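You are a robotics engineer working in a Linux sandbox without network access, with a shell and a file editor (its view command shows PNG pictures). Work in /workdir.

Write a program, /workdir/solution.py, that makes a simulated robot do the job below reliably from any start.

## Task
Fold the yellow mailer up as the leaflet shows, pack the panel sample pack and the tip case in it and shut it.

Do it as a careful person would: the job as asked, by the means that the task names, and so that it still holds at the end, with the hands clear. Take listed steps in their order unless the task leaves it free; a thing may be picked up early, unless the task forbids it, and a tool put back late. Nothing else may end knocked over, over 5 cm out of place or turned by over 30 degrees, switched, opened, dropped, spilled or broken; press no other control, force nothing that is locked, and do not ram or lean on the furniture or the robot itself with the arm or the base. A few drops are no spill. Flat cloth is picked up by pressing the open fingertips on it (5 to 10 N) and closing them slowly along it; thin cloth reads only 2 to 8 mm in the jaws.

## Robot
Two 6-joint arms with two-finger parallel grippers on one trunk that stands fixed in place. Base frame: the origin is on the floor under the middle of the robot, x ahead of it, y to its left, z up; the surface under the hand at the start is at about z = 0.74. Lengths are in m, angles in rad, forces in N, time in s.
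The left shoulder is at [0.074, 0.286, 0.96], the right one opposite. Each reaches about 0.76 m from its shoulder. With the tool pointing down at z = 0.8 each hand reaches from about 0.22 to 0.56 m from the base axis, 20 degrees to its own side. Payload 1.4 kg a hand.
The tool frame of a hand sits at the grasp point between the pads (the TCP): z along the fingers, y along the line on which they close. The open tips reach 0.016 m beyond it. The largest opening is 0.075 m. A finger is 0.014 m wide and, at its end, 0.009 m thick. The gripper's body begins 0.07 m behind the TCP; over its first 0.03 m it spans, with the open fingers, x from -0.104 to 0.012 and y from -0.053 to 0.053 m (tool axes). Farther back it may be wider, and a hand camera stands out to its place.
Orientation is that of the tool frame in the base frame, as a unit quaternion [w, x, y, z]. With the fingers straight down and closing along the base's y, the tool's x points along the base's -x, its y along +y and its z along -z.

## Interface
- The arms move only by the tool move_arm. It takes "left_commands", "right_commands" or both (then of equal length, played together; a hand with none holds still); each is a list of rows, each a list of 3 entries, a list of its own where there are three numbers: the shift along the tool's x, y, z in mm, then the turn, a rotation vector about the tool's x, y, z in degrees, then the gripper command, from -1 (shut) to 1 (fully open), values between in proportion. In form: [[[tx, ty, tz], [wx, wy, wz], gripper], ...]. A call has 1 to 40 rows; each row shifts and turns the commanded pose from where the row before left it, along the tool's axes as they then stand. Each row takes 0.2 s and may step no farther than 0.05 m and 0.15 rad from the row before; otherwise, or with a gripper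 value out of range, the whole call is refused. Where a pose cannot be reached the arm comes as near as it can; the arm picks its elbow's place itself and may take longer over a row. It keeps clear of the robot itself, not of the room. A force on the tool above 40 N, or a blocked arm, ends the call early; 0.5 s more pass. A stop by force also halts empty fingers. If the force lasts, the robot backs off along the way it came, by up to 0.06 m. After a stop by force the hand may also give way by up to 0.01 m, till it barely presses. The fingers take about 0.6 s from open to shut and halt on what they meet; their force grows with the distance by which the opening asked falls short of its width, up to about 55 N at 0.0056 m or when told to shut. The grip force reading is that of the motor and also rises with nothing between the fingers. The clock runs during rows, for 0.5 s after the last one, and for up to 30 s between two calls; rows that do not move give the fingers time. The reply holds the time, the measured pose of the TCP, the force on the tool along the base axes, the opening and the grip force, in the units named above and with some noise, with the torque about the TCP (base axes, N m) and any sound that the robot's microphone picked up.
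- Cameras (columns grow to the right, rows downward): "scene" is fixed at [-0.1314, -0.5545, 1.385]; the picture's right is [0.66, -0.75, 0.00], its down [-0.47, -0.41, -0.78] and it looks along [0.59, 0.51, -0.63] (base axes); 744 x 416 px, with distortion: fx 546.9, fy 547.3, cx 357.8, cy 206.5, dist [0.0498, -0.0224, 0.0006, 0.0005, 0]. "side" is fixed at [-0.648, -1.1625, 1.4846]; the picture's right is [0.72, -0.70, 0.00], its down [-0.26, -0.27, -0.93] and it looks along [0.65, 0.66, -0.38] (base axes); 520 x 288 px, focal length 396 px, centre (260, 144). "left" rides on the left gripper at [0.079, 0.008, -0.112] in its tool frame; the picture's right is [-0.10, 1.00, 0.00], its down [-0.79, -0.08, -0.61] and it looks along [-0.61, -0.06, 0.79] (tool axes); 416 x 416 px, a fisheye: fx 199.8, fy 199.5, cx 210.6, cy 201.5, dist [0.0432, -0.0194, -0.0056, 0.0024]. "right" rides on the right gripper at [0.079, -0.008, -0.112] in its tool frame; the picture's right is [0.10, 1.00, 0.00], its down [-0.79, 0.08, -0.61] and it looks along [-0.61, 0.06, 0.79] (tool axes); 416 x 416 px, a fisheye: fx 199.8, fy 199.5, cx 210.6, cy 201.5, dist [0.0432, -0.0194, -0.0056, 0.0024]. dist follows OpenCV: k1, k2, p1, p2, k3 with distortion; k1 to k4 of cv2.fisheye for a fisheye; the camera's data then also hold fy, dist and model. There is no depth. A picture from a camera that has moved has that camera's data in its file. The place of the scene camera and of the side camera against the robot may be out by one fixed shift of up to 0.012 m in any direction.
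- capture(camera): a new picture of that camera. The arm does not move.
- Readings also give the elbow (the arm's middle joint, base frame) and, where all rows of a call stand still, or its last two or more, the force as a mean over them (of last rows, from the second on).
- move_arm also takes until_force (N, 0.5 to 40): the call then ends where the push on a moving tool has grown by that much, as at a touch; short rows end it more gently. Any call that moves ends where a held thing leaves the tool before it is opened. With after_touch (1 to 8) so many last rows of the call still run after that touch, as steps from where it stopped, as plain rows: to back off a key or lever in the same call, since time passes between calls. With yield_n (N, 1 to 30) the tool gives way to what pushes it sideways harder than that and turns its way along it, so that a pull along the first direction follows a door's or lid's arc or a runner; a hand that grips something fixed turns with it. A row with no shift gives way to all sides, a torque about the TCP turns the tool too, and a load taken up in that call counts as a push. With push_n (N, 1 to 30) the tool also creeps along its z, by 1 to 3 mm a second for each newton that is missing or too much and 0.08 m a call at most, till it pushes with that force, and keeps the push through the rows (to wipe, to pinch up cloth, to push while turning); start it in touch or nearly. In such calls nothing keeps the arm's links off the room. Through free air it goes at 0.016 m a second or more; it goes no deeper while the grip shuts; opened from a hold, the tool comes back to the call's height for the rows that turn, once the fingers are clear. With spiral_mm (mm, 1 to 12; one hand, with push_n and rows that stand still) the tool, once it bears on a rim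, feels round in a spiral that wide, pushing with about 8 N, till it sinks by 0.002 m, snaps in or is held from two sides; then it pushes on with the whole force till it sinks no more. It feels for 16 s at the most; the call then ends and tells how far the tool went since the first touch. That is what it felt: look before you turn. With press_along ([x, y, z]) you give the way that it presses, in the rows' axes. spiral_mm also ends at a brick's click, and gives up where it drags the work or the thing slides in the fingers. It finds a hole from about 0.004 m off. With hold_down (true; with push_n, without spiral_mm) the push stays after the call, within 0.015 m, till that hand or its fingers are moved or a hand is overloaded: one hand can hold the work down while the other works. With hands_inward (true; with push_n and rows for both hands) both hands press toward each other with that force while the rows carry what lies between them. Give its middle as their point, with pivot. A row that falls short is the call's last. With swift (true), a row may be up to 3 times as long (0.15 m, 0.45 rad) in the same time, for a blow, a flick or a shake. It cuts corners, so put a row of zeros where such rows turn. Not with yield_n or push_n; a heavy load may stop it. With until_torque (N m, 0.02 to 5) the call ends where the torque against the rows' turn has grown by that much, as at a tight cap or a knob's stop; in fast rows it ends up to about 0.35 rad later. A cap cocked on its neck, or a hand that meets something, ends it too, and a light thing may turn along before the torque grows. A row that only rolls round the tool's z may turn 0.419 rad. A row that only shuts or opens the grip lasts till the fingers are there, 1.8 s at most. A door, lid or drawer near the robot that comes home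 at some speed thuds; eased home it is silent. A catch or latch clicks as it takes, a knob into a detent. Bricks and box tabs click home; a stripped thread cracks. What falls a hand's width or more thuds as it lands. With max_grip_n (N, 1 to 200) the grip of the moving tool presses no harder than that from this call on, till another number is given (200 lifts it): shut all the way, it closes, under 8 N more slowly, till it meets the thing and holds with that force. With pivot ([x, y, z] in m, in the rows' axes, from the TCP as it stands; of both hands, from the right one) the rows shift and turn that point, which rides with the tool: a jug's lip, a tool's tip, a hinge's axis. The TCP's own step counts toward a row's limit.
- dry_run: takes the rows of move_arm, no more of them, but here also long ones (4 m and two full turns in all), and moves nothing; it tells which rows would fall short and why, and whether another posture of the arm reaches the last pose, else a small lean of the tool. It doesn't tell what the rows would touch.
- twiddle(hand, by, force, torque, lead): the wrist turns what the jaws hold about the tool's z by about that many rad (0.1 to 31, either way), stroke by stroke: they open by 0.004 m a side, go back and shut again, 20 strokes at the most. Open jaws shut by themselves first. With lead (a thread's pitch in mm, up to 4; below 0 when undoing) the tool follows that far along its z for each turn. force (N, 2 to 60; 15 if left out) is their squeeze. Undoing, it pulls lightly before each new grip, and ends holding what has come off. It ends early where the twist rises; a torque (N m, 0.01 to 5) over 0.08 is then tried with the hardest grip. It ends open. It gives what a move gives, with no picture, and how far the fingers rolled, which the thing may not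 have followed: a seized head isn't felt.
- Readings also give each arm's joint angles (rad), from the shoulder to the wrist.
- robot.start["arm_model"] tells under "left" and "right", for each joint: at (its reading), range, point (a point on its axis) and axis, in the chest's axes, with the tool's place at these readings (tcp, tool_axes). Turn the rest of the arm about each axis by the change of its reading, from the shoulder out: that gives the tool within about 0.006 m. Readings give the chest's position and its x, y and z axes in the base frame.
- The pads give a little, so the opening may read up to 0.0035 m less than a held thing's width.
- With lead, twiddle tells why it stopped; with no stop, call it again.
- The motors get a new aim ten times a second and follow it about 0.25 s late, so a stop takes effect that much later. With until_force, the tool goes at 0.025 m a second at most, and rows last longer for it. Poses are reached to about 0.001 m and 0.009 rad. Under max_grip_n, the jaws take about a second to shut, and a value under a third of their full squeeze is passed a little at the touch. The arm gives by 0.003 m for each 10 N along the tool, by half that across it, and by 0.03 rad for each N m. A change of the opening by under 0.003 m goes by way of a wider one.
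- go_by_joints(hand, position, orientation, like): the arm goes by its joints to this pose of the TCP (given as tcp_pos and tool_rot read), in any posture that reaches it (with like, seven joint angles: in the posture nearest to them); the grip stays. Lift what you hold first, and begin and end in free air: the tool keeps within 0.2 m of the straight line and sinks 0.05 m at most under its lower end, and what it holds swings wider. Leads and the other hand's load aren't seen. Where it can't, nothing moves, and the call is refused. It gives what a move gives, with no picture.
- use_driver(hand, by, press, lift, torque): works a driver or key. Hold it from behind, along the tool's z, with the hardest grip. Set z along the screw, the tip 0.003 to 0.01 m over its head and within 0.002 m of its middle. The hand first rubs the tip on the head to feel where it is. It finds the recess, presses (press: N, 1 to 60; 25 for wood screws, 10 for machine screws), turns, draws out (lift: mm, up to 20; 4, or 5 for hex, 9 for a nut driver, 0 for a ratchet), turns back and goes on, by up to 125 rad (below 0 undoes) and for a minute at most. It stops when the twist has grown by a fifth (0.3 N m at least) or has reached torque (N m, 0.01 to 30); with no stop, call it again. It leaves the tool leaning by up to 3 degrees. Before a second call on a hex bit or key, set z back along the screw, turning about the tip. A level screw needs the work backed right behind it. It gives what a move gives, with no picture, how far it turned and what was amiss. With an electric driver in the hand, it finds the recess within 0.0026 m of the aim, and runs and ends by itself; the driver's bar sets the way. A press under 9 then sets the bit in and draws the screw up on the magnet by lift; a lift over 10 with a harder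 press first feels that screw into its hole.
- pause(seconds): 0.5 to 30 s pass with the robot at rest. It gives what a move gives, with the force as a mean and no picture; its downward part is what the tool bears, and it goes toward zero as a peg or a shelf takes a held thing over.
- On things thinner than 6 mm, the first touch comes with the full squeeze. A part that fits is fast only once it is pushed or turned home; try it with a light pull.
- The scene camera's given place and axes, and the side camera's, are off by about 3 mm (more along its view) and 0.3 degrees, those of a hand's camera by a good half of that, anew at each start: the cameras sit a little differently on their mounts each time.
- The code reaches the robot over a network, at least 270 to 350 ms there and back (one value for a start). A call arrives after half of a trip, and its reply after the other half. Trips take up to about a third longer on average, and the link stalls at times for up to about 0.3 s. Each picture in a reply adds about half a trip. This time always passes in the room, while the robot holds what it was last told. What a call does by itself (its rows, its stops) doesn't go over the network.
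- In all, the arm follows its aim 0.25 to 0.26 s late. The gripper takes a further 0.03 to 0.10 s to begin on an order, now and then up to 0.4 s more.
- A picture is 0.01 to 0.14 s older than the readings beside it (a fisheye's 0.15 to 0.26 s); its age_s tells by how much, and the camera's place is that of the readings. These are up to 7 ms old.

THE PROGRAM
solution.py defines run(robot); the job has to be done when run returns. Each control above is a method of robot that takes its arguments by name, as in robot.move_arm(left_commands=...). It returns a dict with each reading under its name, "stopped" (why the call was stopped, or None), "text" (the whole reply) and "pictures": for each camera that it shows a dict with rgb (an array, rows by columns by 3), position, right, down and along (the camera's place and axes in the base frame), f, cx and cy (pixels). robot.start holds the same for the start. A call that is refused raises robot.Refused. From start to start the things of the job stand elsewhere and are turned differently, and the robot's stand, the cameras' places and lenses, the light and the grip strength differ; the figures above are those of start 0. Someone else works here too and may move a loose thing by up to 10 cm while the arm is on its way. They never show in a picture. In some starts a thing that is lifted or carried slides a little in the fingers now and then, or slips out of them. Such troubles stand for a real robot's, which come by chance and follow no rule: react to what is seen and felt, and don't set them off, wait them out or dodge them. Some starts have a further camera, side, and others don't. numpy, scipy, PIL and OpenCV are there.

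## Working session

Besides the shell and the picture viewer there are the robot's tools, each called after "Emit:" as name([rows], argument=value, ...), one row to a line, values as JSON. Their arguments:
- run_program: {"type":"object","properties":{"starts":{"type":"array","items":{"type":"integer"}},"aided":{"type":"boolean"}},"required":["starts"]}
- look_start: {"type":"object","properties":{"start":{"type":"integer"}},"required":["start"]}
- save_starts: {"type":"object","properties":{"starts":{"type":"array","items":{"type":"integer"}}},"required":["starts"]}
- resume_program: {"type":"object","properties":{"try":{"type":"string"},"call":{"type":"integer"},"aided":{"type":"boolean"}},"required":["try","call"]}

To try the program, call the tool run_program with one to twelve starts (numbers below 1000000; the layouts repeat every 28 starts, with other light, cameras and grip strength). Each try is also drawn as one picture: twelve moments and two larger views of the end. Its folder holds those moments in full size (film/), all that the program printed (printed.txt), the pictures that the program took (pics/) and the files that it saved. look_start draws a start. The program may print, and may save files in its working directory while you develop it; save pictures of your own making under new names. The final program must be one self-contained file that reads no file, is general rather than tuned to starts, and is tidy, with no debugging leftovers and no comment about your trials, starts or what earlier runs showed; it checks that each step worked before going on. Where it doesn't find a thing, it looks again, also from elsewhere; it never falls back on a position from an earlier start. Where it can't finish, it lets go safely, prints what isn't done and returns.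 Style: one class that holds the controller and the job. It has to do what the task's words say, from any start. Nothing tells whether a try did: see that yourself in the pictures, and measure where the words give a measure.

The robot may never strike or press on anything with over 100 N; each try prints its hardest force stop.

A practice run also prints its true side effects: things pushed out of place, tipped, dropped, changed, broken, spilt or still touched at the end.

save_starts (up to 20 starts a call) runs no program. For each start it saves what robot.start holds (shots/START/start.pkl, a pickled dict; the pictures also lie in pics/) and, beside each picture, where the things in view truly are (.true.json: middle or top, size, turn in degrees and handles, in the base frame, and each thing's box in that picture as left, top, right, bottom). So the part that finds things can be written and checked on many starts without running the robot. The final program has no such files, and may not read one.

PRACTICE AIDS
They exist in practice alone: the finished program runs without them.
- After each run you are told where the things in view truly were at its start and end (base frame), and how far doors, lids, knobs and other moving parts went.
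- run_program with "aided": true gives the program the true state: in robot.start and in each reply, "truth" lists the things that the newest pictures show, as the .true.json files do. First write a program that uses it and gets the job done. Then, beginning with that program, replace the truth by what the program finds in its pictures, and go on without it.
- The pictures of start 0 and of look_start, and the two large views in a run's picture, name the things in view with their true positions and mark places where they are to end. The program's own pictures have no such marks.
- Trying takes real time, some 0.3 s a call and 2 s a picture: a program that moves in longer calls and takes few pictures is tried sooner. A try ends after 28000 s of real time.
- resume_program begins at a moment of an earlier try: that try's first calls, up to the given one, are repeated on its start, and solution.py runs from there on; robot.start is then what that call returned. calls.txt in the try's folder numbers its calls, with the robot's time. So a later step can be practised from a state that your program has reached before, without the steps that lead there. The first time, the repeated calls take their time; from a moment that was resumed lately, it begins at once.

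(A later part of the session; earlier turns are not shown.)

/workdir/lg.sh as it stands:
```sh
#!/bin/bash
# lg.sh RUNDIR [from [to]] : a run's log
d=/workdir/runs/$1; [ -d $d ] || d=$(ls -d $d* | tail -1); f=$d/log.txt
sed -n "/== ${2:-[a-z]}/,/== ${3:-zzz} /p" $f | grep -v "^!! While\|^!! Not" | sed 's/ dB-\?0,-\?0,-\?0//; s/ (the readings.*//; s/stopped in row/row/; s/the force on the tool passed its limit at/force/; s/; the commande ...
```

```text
While folding the left wing: stopped in row 9 (left hand): the arm was blocked.
While folding the left wing: stopped in row 11 (left hand): the arm was blocked.
Not done: folding the left wing, shutting the lid
 fm:1 rfw:2 fbw:4 ffw:2 flbe:1 flfe:1 frbe:1 frfe:1 rrw:1 rlw:1 ptc:1 psp:1 frw:1 ftf:1 flw:4

start 11: the program did not end by itself; ended at 296 s after 119 calls; force stops 0; side effects: sb box front is still touched; picture: runs/085_start11/film.png
truly, at the start (base frame, m): yellow mailer middle [0.376, -0.081, 0.741], turned -175.0 degrees; panel sample pack middle [0.507, 0.083, 0.749], turned -157.0 degrees; yellow mailer inside top [0.376, -0.085, 0.743], turned -175.0 degrees; tip case middle [0.684, -0.05, 0.748], turned -174.0 degrees; yellow mailer right back ear middle [0.274, -0.171, 0.741], turned to 0.0 degrees (shut 90.0, open 0.0); yellow mailer right front ear middle [0.261, -0.008, 0.741], turned to -0.0 degrees (shut 90.0, open 0.0); yellow mailer right outer wall middle [0.258, -0.09, 0.741], turned to -0.0 degrees (shut 90.0, open 0.0); yellow mailer back wall middle [0.382, -0.164, 0.741], turned to -0.0 degrees (shut 90.0, open 0.0); yellow mailer right wall top middle [0.225, -0.093, 0.741], turned to 0.0 degrees (shut 90.0, open 0.0); yellow mailer right lid wing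 middle [0.29, -0.254, 0.741], turned to 0.0 degrees (shut 90.0, open 0.0); yellow mailer right inner wall middle [0.193, -0.095, 0.741], turned to 0.0 degrees (shut 90.0, open 0.0); yellow mailer front wall middle [0.369, 0.002, 0.741], turned to 0.0 degrees (shut 90.0, open 0.0); yellow mailer lid middle [0.389, -0.246, 0.741], turned to -0.0 degrees (shut 90.0, open 0.0); yellow mailer tuck flap middle [0.395, -0.324, 0.741], turned to -0.0 degrees (shut 90.0, open 0.0); yellow mailer left back ear middle [0.49, -0.154, 0.741], turned to 0.0 degrees (shut 90.0, open 0.0); yellow mailer left lid wing middle [0.487, -0.239, 0.741], turned to 0.0 degrees (shut 90.0, open 0.0)
truly, at the end (base frame, m): yellow mailer middle [0.307, -0.125, 0.745], turned -68.0 degrees; panel sample pack middle [0.381, -0.475, 0.749], turned 100.0 degrees; yellow mailer inside top [0.31, -0.123, 0.747], turned -68.0 degrees; tip case middle [0.684, -0.05, 0.748], turned -174.0 degrees; yellow mailer front wall middle [0.256, -0.145, 0.778], turned to 84.3 degrees (shut 90.0, open 0.0); yellow mailer right front ear middle [0.296, -0.246, 0.777], turned to 0.0 degrees (shut 90.0, open 0.0); yellow mailer right outer wall middle [0.351, -0.234, 0.746], turned to 0.2 degrees (shut 90.0, open 0.0); yellow mailer right wall top middle [0.363, -0.265, 0.746], turned to -0.1 degrees (shut 90.0, open 0.0); yellow mailer right inner wall middle [0.375, -0.295, 0.746], turned to -0.0 degrees (shut 90.0, open 0.0); yellow mailer back wall middle [0.384, -0.093, 0.742], turned to 3.6 degrees (shut 90.0, open 0.0); yellow mailer right back ear middle [0.423, -0.195, 0.742], turned to 0.2 degrees (shut 90.0, open 0.0); yellow mailer left front ear middle [0.215, -0.045, 0.777], turned to 0.0 degrees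 (shut 90.0, open 0.0); yellow mailer left outer wall middle [0.262, -0.015, 0.745], turned to 0.2 degrees (shut 90.0, open 0.0); yellow mailer left wall top middle [0.25, 0.015, 0.745], turned to 0.0 degrees (shut 90.0, open 0.0); yellow mailer left back ear middle [0.342, 0.007, 0.742], turned to 0.2 degrees (shut 90.0, open 0.0); yellow mailer right lid wing middle [0.497, -0.154, 0.742], turned to 0.2 degrees (shut 90.0, open 0.0)
truly, parts that move: yellow mailer right back ear turns from 90 (shut) to 0 (open) degrees: 0 at the start, 0 to 0 on the way, 0 at the end; yellow mailer right front ear turns from 90 (shut) to 0 (open) degrees: -0 at the start, -0 to -0 on the way, -0 at the end; yellow mailer right outer wall turns from 90 (shut) to 0 (open) degrees: -0 at the start, -0 to -0 on the way, -0 at the end; yellow mailer back wall turns from 90 (shut) to 0 (open) degrees: -0 at the start, -0 to -0 on the way, -0 at the end; yellow mailer right wall top turns from 90 (shut) to 0 (open) degrees: 0 at the start, 0 to 0 on the way, 0 at the end; yellow mailer right lid wing turns from 90 (shut) to 0 (open) degrees: 0 at the start, 0 to 0 on the way, 0 at the end; yellow mailer right inner wall turns from 90 (shut) to 0 (open) degrees: 0 at the start, 0 to 0 on the way, 0 at the end; yellow mailer front wall turns from 90 (shut) to 0 (open) degrees: 0 at the start, 0 to 55.5 on the way, 55.5 at the end

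start 13: the program did not end by itself; ended at 362 s after 130 calls; force stops 0; side effects: sb box front is still touched; picture: runs/085_start13/film.png
truly, at the start (base frame, m): yellow mailer middle [0.309, -0.202, 0.741], turned -170.0 degrees; panel sample pack middle [0.581, -0.087, 0.749], turned -70.0 degrees; yellow mailer inside top [0.31, -0.206, 0.743], turned -170.0 degrees; tip case middle [0.615, 0.028, 0.748], turned 167.0 degrees; yellow mailer back wall middle [0.324, -0.284, 0.741], turned to -0.0 degrees (shut 90.0, open 0.0); yellow mailer left back ear middle [0.431, -0.264, 0.741], turned to 0.0 degrees (shut 90.0, open 0.0); yellow mailer lid middle [0.339, -0.365, 0.741], turned to -0.0 degrees (shut 90.0, open 0.0); yellow mailer left lid wing middle [0.436, -0.348, 0.741], turned to 0.0 degrees (shut 90.0, open 0.0); yellow mailer left outer wall middle [0.425, -0.181, 0.741], turned to -0.0 degrees (shut 90.0, open 0.0); yellow mailer front wall middle [0.294, -0.12, 0.741], turned to 0.0 degrees (shut 90.0, open 0.0); yellow mailer left wall top middle [0.458, -0.175, 0.741], turned to 0.0 degrees (shut 90.0, open 0.0); yellow mailer tuck flap middle [0.353, -0.442, 0.741], turned to -0.0 degrees (shut 90.0, open 0.0); yellow mailer right back ear middle [0.217, -0.302, 0.741], turned to 0.0 degrees (shut 90.0, open 0.0); yellow mailer right lid wing middle [0.242, -0.383, 0.741], turned to 0.0 degrees (shut 90.0, open 0.0); yellow mailer left inner wall middle [0.489, -0.169, 0.741], turned to 0.0 degrees (shut 90.0, open 0.0); yellow mailer left front ear middle [0.402, -0.102, 0.741], turned to -0.0 degrees (shut 90.0, open 0.0)
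truly, at the end (base frame, m): yellow mailer middle [0.342, -0.182, 0.741], turned -82.0 degrees; panel sample pack middle [0.502, 0.098, 0.749], turned -60.0 degrees; yellow mailer inside top [0.346, -0.181, 0.743], turned -82.0 degrees; tip case middle [0.615, 0.028, 0.748], turned 167.0 degrees; yellow mailer left front ear middle [0.271, -0.082, 0.769], turned to 0.0 degrees (shut 90.0, open 0.0); yellow mailer front wall middle [0.286, -0.19, 0.771], turned to 84.4 degrees (shut 90.0, open 0.0); yellow mailer left outer wall middle [0.326, -0.065, 0.742], turned to 0.2 degrees (shut 90.0, open 0.0); yellow mailer left wall top middle [0.322, -0.033, 0.742], turned to 0.0 degrees (shut 90.0, open 0.0); yellow mailer left inner wall middle [0.317, -0.001, 0.742], turned to -0.0 degrees (shut 90.0, open 0.0); yellow mailer left back ear middle [0.409, -0.063, 0.742], turned to 0.2 degrees (shut 90.0, open 0.0); yellow mailer back wall middle [0.425, -0.171, 0.742], turned to 0.0 degrees (shut 90.0, open 0.0); yellow mailer right front ear middle [0.301, -0.297, 0.769], turned to 0.0 degrees (shut 90.0, open 0.0); yellow mailer right outer wall middle [0.358, -0.299, 0.742], turned to 0.1 degrees (shut 90.0, open 0.0); yellow mailer right wall top middle [0.362, -0.332, 0.742], turned to -0.0 degrees (shut 90.0, open 0.0); yellow mailer right back ear middle [0.438, -0.279, 0.742], turned to 0.1 degrees (shut 90.0, open 0.0); yellow mailer left lid wing middle [0.493, -0.062, 0.742], turned to 0.1 degrees (shut 90.0, open 0.0)
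truly, parts that move: yellow mailer back wall turns from 90 (shut) to 0 (open) degrees: -0 at the start, -0 to -0 on the way, -0 at the end; yellow mailer left back ear turns from 90 (shut) to 0 (open) degrees: 0 at the start, 0 to 0 on the way, 0 at the end; yellow mailer lid turns from 90 (shut) to 0 (open) degrees: -0 at the start, -0 to -0 on the way, -0 at the end; yellow mailer left lid wing turns from 90 (shut) to 0 (open) degrees: 0 at the start, 0 to 0 on the way, 0 at the end; yellow mailer left outer wall turns from 90 (shut) to 0 (open) degrees: -0 at the start, -0 to 0.1 on the way, 0.1 at the end; yellow mailer front wall turns from 90 (shut) to 0 (open) degrees: 0 at the start, 0 to 17.7 on the way, 17.7 at the end; yellow mailer left wall top turns from 90 (shut) to 0 (open) degrees: 0 at the start, 0 to 0 on the way, 0 at the end; yellow mailer tuck flap turns from 90 (shut) to 0 (open) degrees: -0 at the start, -0 to -0 on the way, -0 at the end
While folding the back wall: the right hand missed the front.

start 17: the program did not end by itself; ended at 209 s after 92 calls; force stops 0; side effects: sb box front is still touched; picture: runs/085_start17/film.png
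truly, at the start (base frame, m): yellow mailer middle [0.313, -0.295, 0.741], turned -126.0 degrees; panel sample pack middle [0.494, 0.061, 0.749], turned 113.0 degrees; yellow mailer inside top [0.316, -0.297, 0.743], turned -126.0 degrees; tip case middle [0.649, -0.11, 0.748], turned 110.0 degrees; yellow mailer left front ear middle [0.31, -0.159, 0.741], turned to -0.0 degrees (shut 90.0, open 0.0); yellow mailer right outer wall middle [0.243, -0.39, 0.741], turned to -0.0 degrees (shut 90.0, open 0.0); yellow mailer front wall middle [0.245, -0.246, 0.741], turned to 0.0 degrees (shut 90.0, open 0.0); yellow mailer back wall middle [0.38, -0.344, 0.741], turned to -0.0 degrees (shut 90.0, open 0.0); yellow mailer right front ear middle [0.182, -0.335, 0.741], turned to -0.0 degrees (shut 90.0, open 0.0); yellow mailer left inner wall middle [0.42, -0.146, 0.741], turned to 0.0 degrees (shut 90.0, open 0.0); yellow mailer right wall top middle [0.224, -0.417, 0.741], turned to 0.0 degrees (shut 90.0, open 0.0); yellow mailer right back ear middle [0.315, -0.431, 0.741], turned to 0.0 degrees (shut 90.0, open 0.0); yellow mailer left wall top middle [0.401, -0.173, 0.741], turned to 0.0 degrees (shut 90.0, open 0.0); yellow mailer left outer wall middle [0.382, -0.199, 0.741], turned to -0.0 degrees (shut 90.0, open 0.0); yellow mailer right inner wall middle [0.205, -0.443, 0.741], turned to 0.0 degrees (shut 90.0, open 0.0); yellow mailer left back ear middle [0.443, -0.255, 0.741], turned to 0.0 degrees (shut 90.0, open 0.0)
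truly, at the end (base frame, m): yellow mailer middle [0.336, -0.177, 0.744], turned -78.0 degrees; panel sample pack middle [0.494, 0.061, 0.749], turned 113.0 degrees; yellow mailer inside top [0.34, -0.176, 0.745], turned -78.0 degrees; tip case middle [0.649, -0.11, 0.748], turned 110.0 degrees; yellow mailer left front ear middle [0.26, -0.082, 0.774], turned to 0.0 degrees (shut 90.0, open 0.0); yellow mailer front wall middle [0.283, -0.188, 0.775], turned to 86.7 degrees (shut 90.0, open 0.0); yellow mailer left outer wall middle [0.312, -0.062, 0.744], turned to 0.2 degrees (shut 90.0, open 0.0); yellow mailer left wall top middle [0.305, -0.029, 0.744], turned to -0.0 degrees (shut 90.0, open 0.0); yellow mailer left inner wall middle [0.298, 0.002, 0.744], turned to -0.0 degrees (shut 90.0, open 0.0); yellow mailer left back ear middle [0.394, -0.054, 0.742], turned to 0.3 degrees (shut 90.0, open 0.0); yellow mailer back wall middle [0.418, -0.16, 0.742], turned to 2.1 degrees (shut 90.0, open 0.0); yellow mailer right front ear middle [0.305, -0.295, 0.774], turned to 0.0 degrees (shut 90.0, open 0.0); yellow mailer right outer wall middle [0.361, -0.292, 0.744], turned to -0.0 degrees (shut 90.0, open 0.0); yellow mailer right back ear middle [0.439, -0.266, 0.742], turned to 0.4 degrees (shut 90.0, open 0.0); yellow mailer right wall top middle [0.367, -0.325, 0.744], turned to -0.0 degrees (shut 90.0, open 0.0); yellow mailer left lid wing middle [0.478, -0.046, 0.742], turned to 0.2 degrees (shut 90.0, open 0.0)
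truly, parts that move: yellow mailer left front ear turns from 90 (shut) to 0 (open) degrees: -0 at the start, -0 to -0 on the way, 0 at the end; yellow mailer right outer wall turns from 90 (shut) to 0 (open) degrees: -0 at the start, -0 to -0 on the way, 0 at the end; yellow mailer front wall turns from 90 (shut) to 0 (open) degrees: 0 at the start, 0 to 36.6 on the way, 36.5 at the end; yellow mailer back wall turns from 90 (shut) to 0 (open) degrees: -0 at the start, -0 to -0 on the way, -0 at the end; yellow mailer right front ear turns from 90 (shut) to 0 (open) degrees: -0 at the start, -0 to -0 on the way, -0 at the end; yellow mailer left inner wall turns from 90 (shut) to 0 (open) degrees: 0 at the start, 0 to 0 on the way, 0 at the end; yellow mailer right wall top turns from 90 (shut) to 0 (open) degrees: 0 at the start, 0 to 0 on the way, 0 at the end; yellow mailer right back ear turns from 90 (shut) to 0 (open) degrees: 0 at the start, 0 to 0 on the way, 0 at the end

start 21: the program ran to its end; ended at 2331 s after 914 calls; force stops 4, the hardest at 49 N; side effects: none; picture: runs/085_start21/film.png
truly, at the start (base frame, m): yellow mailer middle [0.238, -0.217, 0.741], turned 114.0 degrees; panel sample pack middle [0.477, -0.065, 0.749], turned -57.0 degrees; yellow mailer inside top [0.234, -0.219, 0.743], turned 114.0 degrees; tip case middle [0.329, -0.004, 0.748], turned -165.0 degrees; yellow mailer left wall top middle [0.3, -0.355, 0.741], turned to 0.0 degrees (shut 90.0, open 0.0); yellow mailer left inner wall middle [0.313, -0.385, 0.741], turned to 0.0 degrees (shut 90.0, open 0.0); yellow mailer left outer wall middle [0.286, -0.325, 0.741], turned to -0.0 degrees (shut 90.0, open 0.0); yellow mailer right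 front ear middle [0.269, -0.085, 0.741], turned to -0.0 degrees (shut 90.0, open 0.0); yellow mailer left front ear middle [0.357, -0.283, 0.741], turned to -0.0 degrees (shut 90.0, open 0.0); yellow mailer right inner wall middle [0.164, -0.05, 0.741], turned to -0.0 degrees (shut 90.0, open 0.0); yellow mailer right wall top middle [0.177, -0.08, 0.741], turned to -0.0 degrees (shut 90.0, open 0.0); yellow mailer left back ear middle [0.207, -0.35, 0.741], turned to 0.0 degrees (shut 90.0, open 0.0); yellow mailer right outer wall middle [0.19, -0.11, 0.741], turned to -0.0 degrees (shut 90.0, open 0.0); yellow mailer front wall middle [0.314, -0.184, 0.741], turned to 0.0 degrees (shut 90.0, open 0.0); leaflet middle [0.542, -0.466, 0.873], turned -140.0 degrees; yellow mailer back wall middle [0.162, -0.252, 0.741], turned to -0.0 degrees (shut 90.0, open 0.0)
truly, at the end (base frame, m): yellow mailer middle [0.362, -0.125, 0.741], turned -79.0 degrees; panel sample pack middle [0.367, -0.129, 0.752], turned 101.0 degrees; yellow mailer inside top [0.366, -0.125, 0.743], turned -79.0 degrees; tip case middle [0.401, -0.121, 0.751], turned 101.0 degrees; yellow mailer tuck flap middle [0.323, -0.133, 0.887], turned to -36.6 degrees (shut 90.0, open 0.0); yellow mailer right lid wing middle [0.374, -0.202, 0.815], turned to 88.9 degrees (shut 90.0, open 0.0); yellow mailer right wall top middle [0.378, -0.209, 0.801], turned to 88.0 degrees (shut 90.0, open 0.0); yellow mailer lid middle [0.372, -0.123, 0.832], turned to 52.3 degrees (shut 90.0, open 0.0); yellow mailer right outer wall middle [0.379, -0.212, 0.771], turned to 89.5 degrees (shut 90.0, open 0.0); yellow mailer right inner wall middle [0.377, -0.205, 0.772], turned to 91.3 degrees (shut 90.0, open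 0.0); driver card middle [0.12, -0.495, 0.76], turned -130.0 degrees; yellow mailer front wall middle [0.306, -0.136, 0.771], turned to 84.4 degrees (shut 90.0, open 0.0); yellow mailer left lid wing middle [0.345, -0.053, 0.815], turned to 98.0 degrees (shut 90.0, open 0.0); yellow mailer left wall top middle [0.345, -0.042, 0.801], turned to 89.3 degrees (shut 90.0, open 0.0); brake nut middle [0.046, -0.442, 0.747], turned -135.0 degrees; leaflet middle [0.542, -0.466, 0.873], turned -140.0 degrees
truly, parts that move: yellow mailer left wall top turns from 90 (shut) to 0 (open) degrees: 0 at the start, 0 to 0 on the way, 0 at the end; yellow mailer left inner wall turns from 90 (shut) to 0 (open) degrees: 0 at the start, 0 to 0 on the way, 0 at the end; yellow mailer left outer wall turns from 90 (shut) to 0 (open) degrees: -0 at the start, -0 to 0.1 on the way, 0.1 at the end; yellow mailer right front ear turns from 90 (shut) to 0 (open) degrees: -0 at the start, -0 to -0 on the way, -0 at the end; yellow mailer left front ear turns from 90 (shut) to 0 (open) degrees: -0 at the start, -0 to -0 on the way, 0 at the end; yellow mailer right inner wall turns from 90 (shut) to 0 (open) degrees: -0 at the start, -0 to -0 on the way, -0 at the end; yellow mailer right wall top turns from 90 (shut) to 0 (open) degrees: -0 at the start, -0 to -0 on the way, -0 at the end; yellow mailer left back ear turns from 90 (shut) to 0 (open) degrees: 0 at the start, 0 to 0 on the way, 0 at the end
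While raising the front wall: stopped in row 5 (right hand): the force on the tool passed 
While raising the front wall: stopped in row 1 (right hand): the force on the tool passed 
While raising the front wall: stopped in row 5 (right hand): the force on the tool passed 
While raising the front wall: stopped in row 5 (right hand): the force on the tool passed 
While folding the back wall: stopped in row 2 (right hand): the arm was blocked (arm near 
While folding the back wall: the sample pack is not where it was.
While packing the tip case: the tip case is not in the right hand.
While folding the right wing: the right arm fell short.
Not done: shutting the lid
 fm:1 rfw:9 fbw:3 ffw:1 flbe:1 flfe:1 frbe:1 frfe:1 rrw:1 rlw:1 ptc:3 psp:1 frw:2 ftf:1 flw:1 sl:4

start 23: the program ran to its end; ended at 487 s after 183 calls; force stops 0; side effects: none; picture: runs/085_start23/film.png
truly, at the start (base frame, m): yellow mailer middle [0.296, -0.217, 0.741], turned 12.0 degrees; panel sample pack middle [0.584, -0.087, 0.749], turned 38.0 degrees; yellow mailer inside top [0.295, -0.213, 0.743], turned 12.0 degrees; tip case middle [0.492, 0.032, 0.748], turned 39.0 degrees; yellow mailer tuck flap middle [0.243, 0.021, 0.741], turned to -0.0 degrees (shut 90.0, open 0.0); yellow mailer lid middle [0.26, -0.056, 0.741], turned to -0.0 degrees (shut 90.0, open 0.0); yellow mailer front wall middle [0.314, -0.299, 0.741], turned to 0.0 degrees (shut 90.0, open 0.0); yellow mailer right lid wing middle [0.356, -0.034, 0.741], turned to 0.0 degrees (shut 90.0, open 0.0); yellow mailer right front ear middle [0.42, -0.274, 0.741], turned to -0.0 degrees (shut 90.0, open 0.0); yellow mailer left lid wing middle [0.164, -0.077, 0.741], turned to 0.0 degrees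 (shut 90.0, open 0.0); yellow mailer back wall middle [0.278, -0.136, 0.741], turned to -0.0 degrees (shut 90.0, open 0.0); yellow mailer left front ear middle [0.208, -0.321, 0.741], turned to -0.0 degrees (shut 90.0, open 0.0); yellow mailer right back ear middle [0.384, -0.114, 0.741], turned to 0.0 degrees (shut 90.0, open 0.0); yellow mailer right outer wall middle [0.411, -0.192, 0.741], turned to -0.0 degrees (shut 90.0, open 0.0); yellow mailer right wall top middle [0.443, -0.185, 0.741], turned to 0.0 degrees (shut 90.0, open 0.0); yellow mailer left back ear middle [0.172, -0.161, 0.741], turned to 0.0 degrees (shut 90.0, open 0.0)
truly, at the end (base frame, m): yellow mailer middle [0.301, -0.227, 0.742], turned 10.0 degrees; panel sample pack middle [0.252, -0.411, 0.749], turned -101.0 degrees; yellow mailer inside top [0.301, -0.223, 0.743], turned 10.0 degrees; tip case middle [0.309, -0.474, 0.748], turned -120.0 degrees; yellow mailer left front ear middle [0.208, -0.325, 0.749], turned to -0.0 degrees (shut 90.0, open 0.0); yellow mailer front wall middle [0.315, -0.308, 0.749], turned to 15.1 degrees (shut 90.0, open 0.0); driver card middle [0.156, -0.46, 0.76], turned -130.0 degrees; yellow mailer left outer wall middle [0.185, -0.247, 0.742], turned to 0.0 degrees (shut 90.0, open 0.0); yellow mailer left wall top middle [0.152, -0.252, 0.742], turned to -0.0 degrees (shut 90.0, open 0.0); yellow mailer left inner wall middle [0.121, -0.258, 0.742], turned to -0.0 degrees (shut 90.0, open 0.0); yellow mailer right front ear middle [0.422, -0.288, 0.749], turned to 0.0 degrees (shut 90.0, open 0.0); yellow mailer left back ear middle [0.18, -0.164, 0.742], turned to 0.0 degrees (shut 90.0, open 0.0); wire spool middle [0.088, -0.513, 0.757], turned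 -135.0 degrees; yellow mailer back wall middle [0.287, -0.144, 0.742], turned to -0.2 degrees (shut 90.0, open 0.0); yellow mailer right outer wall middle [0.417, -0.207, 0.742], turned to 0.1 degrees (shut 90.0, open 0.0); yellow mailer tuck flap middle [0.26, 0.013, 0.742], turned to 0.0 degrees (shut 90.0, open 0.0)
truly, parts that move: yellow mailer tuck flap turns from 90 (shut) to 0 (open) degrees: -0 at the start, -0 to -0 on the way, -0 at the end; yellow mailer lid turns from 90 (shut) to 0 (open) degrees: -0 at the start, -0 to -0 on the way, -0 at the end; yellow mailer front wall turns from 90 (shut) to 0 (open) degrees: 0 at the start, 0 to 17.7 on the way, 17.7 at the end; yellow mailer right lid wing turns from 90 (shut) to 0 (open) degrees: 0 at the start, 0 to 0 on the way, 0 at the end; yellow mailer right front ear turns from 90 (shut) to 0 (open) degrees: -0 at the start, -0 to -0 on the way, 0 at the end; yellow mailer left lid wing turns from 90 (shut) to 0 (open) degrees: 0 at the start, 0 to 0 on the way, 0 at the end; yellow mailer back wall turns from 90 (shut) to 0 (open) degrees: -0 at the start, -0 to -0 on the way, -0 at the end; yellow mailer left front ear turns from 90 (shut) to 0 (open) degrees: -0 at the start, -0 to -0 on the way, 0 at the end
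While folding the back wall: the right hand missed the front.
While folding the back wall: the right hand missed the front.
While folding the back wall: the right hand missed the front.
While folding the back wall: the right hand missed the front.
Not done: folding the back wall, folding the front wall, folding the left back ear, foldin
 fm:1 rfw:2 fbw:4

start 24: the program ran to its end; ended at 420 s after 161 calls; force stops 0; side effects: none; picture: runs/085_start24/film.png
truly, at the start (base frame, m): yellow mailer middle [0.398, -0.156, 0.741], turned -148.0 degrees; panel sample pack middle [0.55, 0.115, 0.749], turned 170.0 degrees; yellow mailer inside top [0.4, -0.159, 0.743], turned -148.0 degrees; tip case middle [0.737, -0.101, 0.748], turned 7.0 degrees; yellow mailer right back ear middle [0.35, -0.283, 0.741], turned to 0.0 degrees (shut 90.0, open 0.0); yellow mailer right outer wall middle [0.299, -0.219, 0.741], turned to -0.0 degrees (shut 90.0, open 0.0); yellow mailer right wall top middle [0.271, -0.236, 0.741], turned to 0.0 degrees (shut 90.0, open 0.0); yellow mailer right inner wall middle [0.243, -0.253, 0.741], turned to 0.0 degrees (shut 90.0, open 0.0); yellow mailer right lid wing middle [0.404, -0.349, 0.741], turned to 0.0 degrees (shut 90.0, open 0.0); yellow mailer back wall middle [0.443, -0.226, 0.741], turned to -0.0 degrees (shut 90.0, open 0.0); yellow mailer left front ear middle [0.446, -0.028, 0.741], turned to -0.0 degrees (shut 90.0, open 0.0); yellow mailer lid middle [0.487, -0.295, 0.741], turned to -0.0 degrees (shut 90.0, open 0.0); yellow mailer right front ear middle [0.263, -0.144, 0.741], turned to -0.0 degrees (shut 90.0, open 0.0); yellow mailer front wall middle [0.354, -0.085, 0.741], turned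 to 0.0 degrees (shut 90.0, open 0.0); brake nut middle [0.223, -0.407, 0.747], turned -135.0 degrees; driver card middle [0.297, -0.46, 0.76], turned -130.0 degrees
truly, at the end (base frame, m): yellow mailer middle [0.414, -0.171, 0.742], turned -147.0 degrees; panel sample pack middle [0.55, 0.115, 0.749], turned 170.0 degrees; yellow mailer inside top [0.416, -0.174, 0.743], turned -147.0 degrees; tip case middle [0.737, -0.101, 0.748], turned 7.0 degrees; brake nut middle [0.223, -0.407, 0.747], turned -135.0 degrees; yellow mailer right inner wall middle [0.26, -0.27, 0.742], turned to -0.0 degrees (shut 90.0, open 0.0); driver card middle [0.297, -0.46, 0.76], turned -130.0 degrees; yellow mailer right wall top middle [0.287, -0.253, 0.742], turned to -0.0 degrees (shut 90.0, open 0.0); wire spool middle [0.23, -0.513, 0.757], turned -135.0 degrees; yellow mailer right outer wall middle [0.315, -0.235, 0.742], turned to 0.1 degrees (shut 90.0, open 0.0); yellow mailer right back ear middle [0.368, -0.299, 0.742], turned to 0.1 degrees (shut 90.0, open 0.0); yellow mailer right front ear middle [0.279, -0.162, 0.751], turned to 0.0 degrees (shut 90.0, open 0.0); yellow mailer right lid wing middle [0.422, -0.364, 0.742], turned to 0.0 degrees (shut 90.0, open 0.0); yellow mailer back wall middle [0.46, -0.241, 0.742], turned to -0.2 degrees (shut 90.0, open 0.0); yellow mailer front wall middle [0.37, -0.103, 0.752], turned to 20.9 degrees (shut 90.0, open 0.0); yellow mailer lid middle [0.504, -0.31, 0.742], turned to 0.1 degrees (shut 90.0, open 0.0)
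truly, parts that move: yellow mailer right back ear turns from 90 (shut) to 0 (open) degrees: 0 at the start, 0 to 0 on the way, 0 at the end; yellow mailer right outer wall turns from 90 (shut) to 0 (open) degrees: -0 at the start, -0 to -0 on the way, 0 at the end; yellow mailer right wall top turns from 90 (shut) to 0 (open) degrees: 0 at the start, 0 to 0 on the way, 0 at the end; yellow mailer right inner wall turns from 90 (shut) to 0 (open) degrees: 0 at the start, 0 to 0 on the way, 0 at the end; yellow mailer right lid wing turns from 90 (shut) to 0 (open) degrees: 0 at the start, 0 to 0 on the way, 0 at the end; yellow mailer back wall turns from 90 (shut) to 0 (open) degrees: -0 at the start, -0 to -0 on the way, -0 at the end; yellow mailer left front ear turns from 90 (shut) to 0 (open) degrees: -0 at the start, -0 to -0 on the way, 0 at the end; yellow mailer lid turns from 90 (shut) to 0 (open) degrees: -0 at the start, -0 to -0 on the way, -0 at the end
While folding the back wall: the right hand missed the front.
While folding the back wall: the right hand missed the front.
While folding the back wall: the right hand missed the front.
While folding the back wall: the right hand missed the front.
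Not done: folding the back wall, folding the front wall, folding the left back ear, foldin
 fm:1 rfw:2 fbw:4

start 19: the program ran to its end; ended at 525 s after 172 calls; force stops 0; side effects: none; picture: runs/085_start19/film.png
truly, at the start (base frame, m): yellow mailer middle [0.417, -0.006, 0.741], turned -122.0 degrees; panel sample pack middle [0.506, 0.271, 0.749], turned -19.0 degrees; yellow mailer inside top [0.421, -0.008, 0.743], turned -122.0 degrees; tip case middle [0.562, 0.352, 0.748], turned 23.0 degrees; yellow mailer right front ear middle [0.29, -0.054, 0.741], turned to -0.0 degrees (shut 90.0, open 0.0); yellow mailer right outer wall middle [0.354, -0.106, 0.741], turned to -0.0 degrees (shut 90.0, open 0.0); yellow mailer right wall top middle [0.337, -0.134, 0.741], turned to 0.0 degrees (shut 90.0, open 0.0); yellow mailer front wall middle [0.347, 0.038, 0.741], turned to 0.0 degrees (shut 90.0, open 0.0); yellow mailer right inner wall middle [0.319, -0.161, 0.741], turned to 0.0 degrees (shut 90.0, open 0.0); yellow mailer left front ear middle [0.406, 0.13, 0.741], turned to -0.0 degrees (shut 90.0, open 0.0); yellow mailer right back ear middle [0.429, -0.142, 0.741], turned to 0.0 degrees (shut 90.0, open 0.0); yellow mailer back wall middle [0.488, -0.051, 0.741], turned to -0.0 degrees (shut 90.0, open 0.0); yellow mailer left wall top middle [0.498, 0.121, 0.741], turned to 0.0 degrees (shut 90.0, open 0.0); yellow mailer left inner wall middle [0.515, 0.149, 0.741], turned to 0.0 degrees (shut 90.0, open 0.0); yellow mailer left outer wall middle [0.48, 0.094, 0.741], turned to -0.0 degrees (shut 90.0, open 0.0); brake nut middle [0.395, -0.28, 0.747], turned -90.0 degrees
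truly, at the end (base frame, m): yellow mailer middle [0.285, -0.057, 0.742], turned -65.0 degrees; panel sample pack middle [0.506, 0.271, 0.749], turned -19.0 degrees; yellow mailer inside top [0.288, -0.055, 0.743], turned -65.0 degrees; tip case middle [0.562, 0.352, 0.748], turned 23.0 degrees; feed gear middle [0.28, -0.38, 0.744], turned -90.0 degrees; brake disc middle [0.295, -0.315, 0.744], turned -90.0 degrees; feed gear middle [0.28, -0.44, 0.744], turned -90.0 degrees; yellow mailer right front ear middle [0.264, -0.186, 0.763], turned to -1.2 degrees (shut 90.0, open 0.0); pressure washer middle [0.375, -0.36, 0.744], turned -90.0 degrees; feed roller middle [0.28, -0.5, 0.745], turned -90.0 degrees; brake nut middle [0.395, -0.28, 0.747], turned -90.0 degrees; yellow mailer right inner wall middle [0.361, -0.223, 0.742], turned to -0.0 degrees (shut 90.0, open 0.0); yellow mailer right wall top middle [0.347, -0.194, 0.742], turned to 0.8 degrees (shut 90.0, open 0.0); yellow mailer left inner wall middle [0.209, 0.11, 0.742], turned to 0.0 degrees (shut 90.0, open 0.0); feed roller middle [0.28, -0.56, 0.745], turned -90.0 degrees; yellow mailer right outer wall middle [0.334, -0.164, 0.742], turned to -0.0 degrees (shut 90.0, open 0.0)
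truly, parts that move: yellow mailer right front ear turns from 90 (shut) to 0 (open) degrees: -0 at the start, -0 to -0 on the way, 0 at the end; yellow mailer right outer wall turns from 90 (shut) to 0 (open) degrees: -0 at the start, -0 to 0.5 on the way, 0.5 at the end; yellow mailer right wall top turns from 90 (shut) to 0 (open) degrees: 0 at the start, 0 to 0 on the way, 0 at the end; yellow mailer front wall turns from 90 (shut) to 0 (open) degrees: 0 at the start, 0 to 29.6 on the way, 16.1 at the end; yellow mailer right inner wall turns from 90 (shut) to 0 (open) degrees: 0 at the start, 0 to 0 on the way, 0 at the end; yellow mailer left front ear turns from 90 (shut) to 0 (open) degrees: -0 at the start, -0 to -0 on the way, -0 at the end; yellow mailer right back ear turns from 90 (shut) to 0 (open) degrees: 0 at the start, 0 to 0 on the way, 0 at the end; yellow mailer back wall turns from 90 (shut) to 0 (open) degrees: -0 at the start, -0 to -0 on the way, -0 at the end
While folding the back wall: the left hand missed the front.
While folding the back wall: the front is out of the right hand's reach.
While folding the back wall: the front is out of the right hand's reach.
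While folding the back wall: the front is out of the right hand's reach.
Not done: folding the back wall, folding the front wall, folding the left back ear, foldin
 fm:1 rfw:2 fbw:4
```

```bash
cd /workdir; for k in 11 13 17; do tail -2 runs/085_start$k/log.txt | cut -c1-120; tail -2 runs/085_start$k/printed.txt | cut -c1-200; done; dmesg 2>/dev/null | tail -3; head -1 runs/085_start0/log.txt; grep "== end" runs/085_start*/log.txt | cut -c6-; W=120 ./lg.sh 085_start24 rfw fbw3 | head -40; W=120 ./lg.sh 085_start0 rfw fbw | head -50
```

```text
front w2.8 g22 #115 49,-53,21 ln0,-1 F1,0,-3 dB-1,2,-0 tilt3 B=3 F=86
placed w2.8 g23 #119 50,-54,21 ln0,-2 F1,-1,2 dB1,1,-1 tilt4 
front w2.9 g8 #126 -59,-43,24 ln0,-3 F-1,1,11 dB1,14,0 F=86
placed w2.9 g8 #130 -60,-57,24 ln2,-5 F-2,0,10 
While folding the back wall: the right hand missed the front.
front w2.8 g20 #88 -61,-51,20 ln0,-1 F1,0,3 dB0,3,0 
placed w2.8 g20 #92 -58,-56,24 ln0,-1 F1,-1,2 dB4,-4,-0 tilt2 F=87 B=2
2 1 vm
085_start0/log.txt:== end call 771 t 1900 cpu 509 wall 2817
085_start1/log.txt:== end call 211 t 547 cpu 150 wall 915
085_start19/log.txt:== end call 172 t 525 cpu 197 wall 1015
085_start2/log.txt:== end call 143 t 430 cpu 164 wall 846
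085_start21/log.txt:== end call 914 t 2330 cpu 649 wall 3225
085_start23/log.txt:== end call 183 t 487 cpu 137 wall 860
085_start24/log.txt:== end call 161 t 420 cpu 140 wall 816
085_start4/log.txt:== end call 340 t 1160 cpu 701 wall 2390
085_start9/log.txt:== end call 674 t 1709 cpu 394 wall 2392
== rfw call 45 t 116 cpu 46 wall 297
down w59.0 g0 #53 -34,-113,-4 ln-1,-2 F0,0,26 
shut w57.2 g8 #55 -35,-113,-3 ln0,-2 F-2,0,24 
roll w56.9 g12 #57 -35,-111,15 ln-1,15 F1,0,22 F=18
roll w45.5 g0 #59 -36,-103,32 ln-1,33 F-2,6,16 F=12
roll w0.2 g28 #61 -40,-94,32 ln-1,52 F-5,5,2 dB-2,-13,1 
lifted w19.8 g0 #64 -36,-66,74 ln-1,51 F-3,0,-2 dB-2,-13,1 
   see#65 watch wrong0.00 [(1090, 0.0)] F27/12 [-5. 12.  1.]
 end #65 dB-2,-13,1 
== rfw2 call 65 t 165 cpu 49 wall 344
down w56.7 g0 #72 -35,-112,-2 ln-1,-2 F2,-2,15 F=8
shut w53.4 g6 #74 -35,-113,-2 ln-1,-2 F0,-2,16 
roll w53.4 g9 #76 -34,-110,15 ln-1,15 F-1,-1,22 F=25
roll w52.2 g8 #78 -36,-104,33 ln-2,34 F0,2,20 F=44
roll w50.0 g8 #80 -38,-92,48 ln-2,52 F-4,8,13 F=60
lifted w70.1 g0 #83 -38,-68,75 ln-1,51 F2,-1,-2 F=28
 end #84 
== fbw call 84 t 196 cpu 51 wall 384
astride w2.0 g0 #91 -63,-55,28 ln0,0 F3,-1,-1 dB4,45,-3 F=24
front w0.0 g38 #95 -63,-56,21 ln0,0 F4,0,0 dB3,48,-4 F=19
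== fbw2 call 101 t 242 cpu 76 wall 483
astride w4.0 g0 #110 -62,-52,38 ln0,0 F0,1,0 F=24
front w0.0 g38 #114 -62,-54,22 ln0,0 F5,1,0 
== fbw3 call 120 t 302 cpu 102 wall 645
== rfw call 47 t 118 cpu 43 wall 287
down w58.8 g0 #57 -33,-114,-3 ln-1,-2 F-2,1,22 
shut w56.5 g4 #59 -33,-113,-3 ln-1,-2 F-2,-2,23 
roll w55.3 g9 #61 -33,-111,15 ln-1,15 F-3,5,30 F=18
  STOP#62 row 4 (right hand): the held thing left the tool
roll w14.0 g0 #64 -33,-107,27 ln0,33 F1,5,5 dB2,-9,0 F=3
lifted w34.5 g0 #67 -32,-73,75 ln1,33 F0,0,-1 dB2,-9,0 
   see#68 watch wrong0.00 [(1065, 0.0)] F17/3 [5. 8. 0.]
 end #68 dB2,-9,0 
== rfw2 call 68 t 164 cpu 46 wall 332
down w60.4 g0 #76 -34,-115,-3 ln-1,-3 F-1,5,16 
shut w56.1 g7 #78 -34,-114,-3 ln-1,-3 F-2,-1,17 
roll w55.4 g13 #80 -33,-109,12 ln-1,14 F-4,6,30 F=20
roll w54.4 g7 #82 -33,-103,33 ln-1,32 F-4,10,26 F=38
  STOP#83 row 5 (right hand): force 40 N
== rfw3 call 89 t 208 cpu 58 wall 408
down w61.9 g0 #98 -34,-118,-2 ln-1,-2 F-4,-3,17 F=14
shut w54.3 g9 #100 -33,-115,-2 ln-1,-2 F-4,-2,16 
roll w53.8 g8 #102 -33,-108,13 ln-1,15 F-4,5,31 F=31
roll w52.5 g10 #104 -33,-101,31 ln-1,32 F-4,9,26 F=50
roll w23.8 g0 #106 -35,-93,42 ln1,50 F-1,0,3 dB1,-5,-0 F=24
lifted w44.0 g0 #109 -34,-62,75 ln2,50 F0,-1,-3 dB1,-5,-0 
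 end #110 
== rfw4 call 110 t 252 cpu 62 wall 462
down w58.8 g0 #119 -34,-113,-2 ln0,-2 F-1,3,16 
shut w52.4 g8 #121 -33,-111,-3 ln-1,-3 F-2,2,20 
roll w51.3 g12 #123 -33,-106,13 ln-1,15 F-4,5,30 F=42
roll w48.8 g9 #125 -33,-99,30 ln-1,33 F-4,10,26 F=61
  STOP#126 row 5 (right hand): force 40 N
   see#129 watch wrong0.00  F25/44 
   see#132 achieve wrong0.00  F27/44 
== rfw5 call 132 t 302 cpu 84 wall 621
down w57.5 g0 #140 -34,-112,-3 ln0,-2 F-3,-2,18 F=44
shut w52.3 g4 #142 -34,-110,-3 ln0,-2 F-3,1,18 
roll w30.7 g4 #144 -33,-97,9 ln0,13 F-6,8,31 F=77
lifted w50.9 g0 #147 -33,-70,75 ln0,15 F0,0,-2 dB2,6,-1 F=44
 end #148 
== fbw call 148 t 351 cpu 88 wall 668
```

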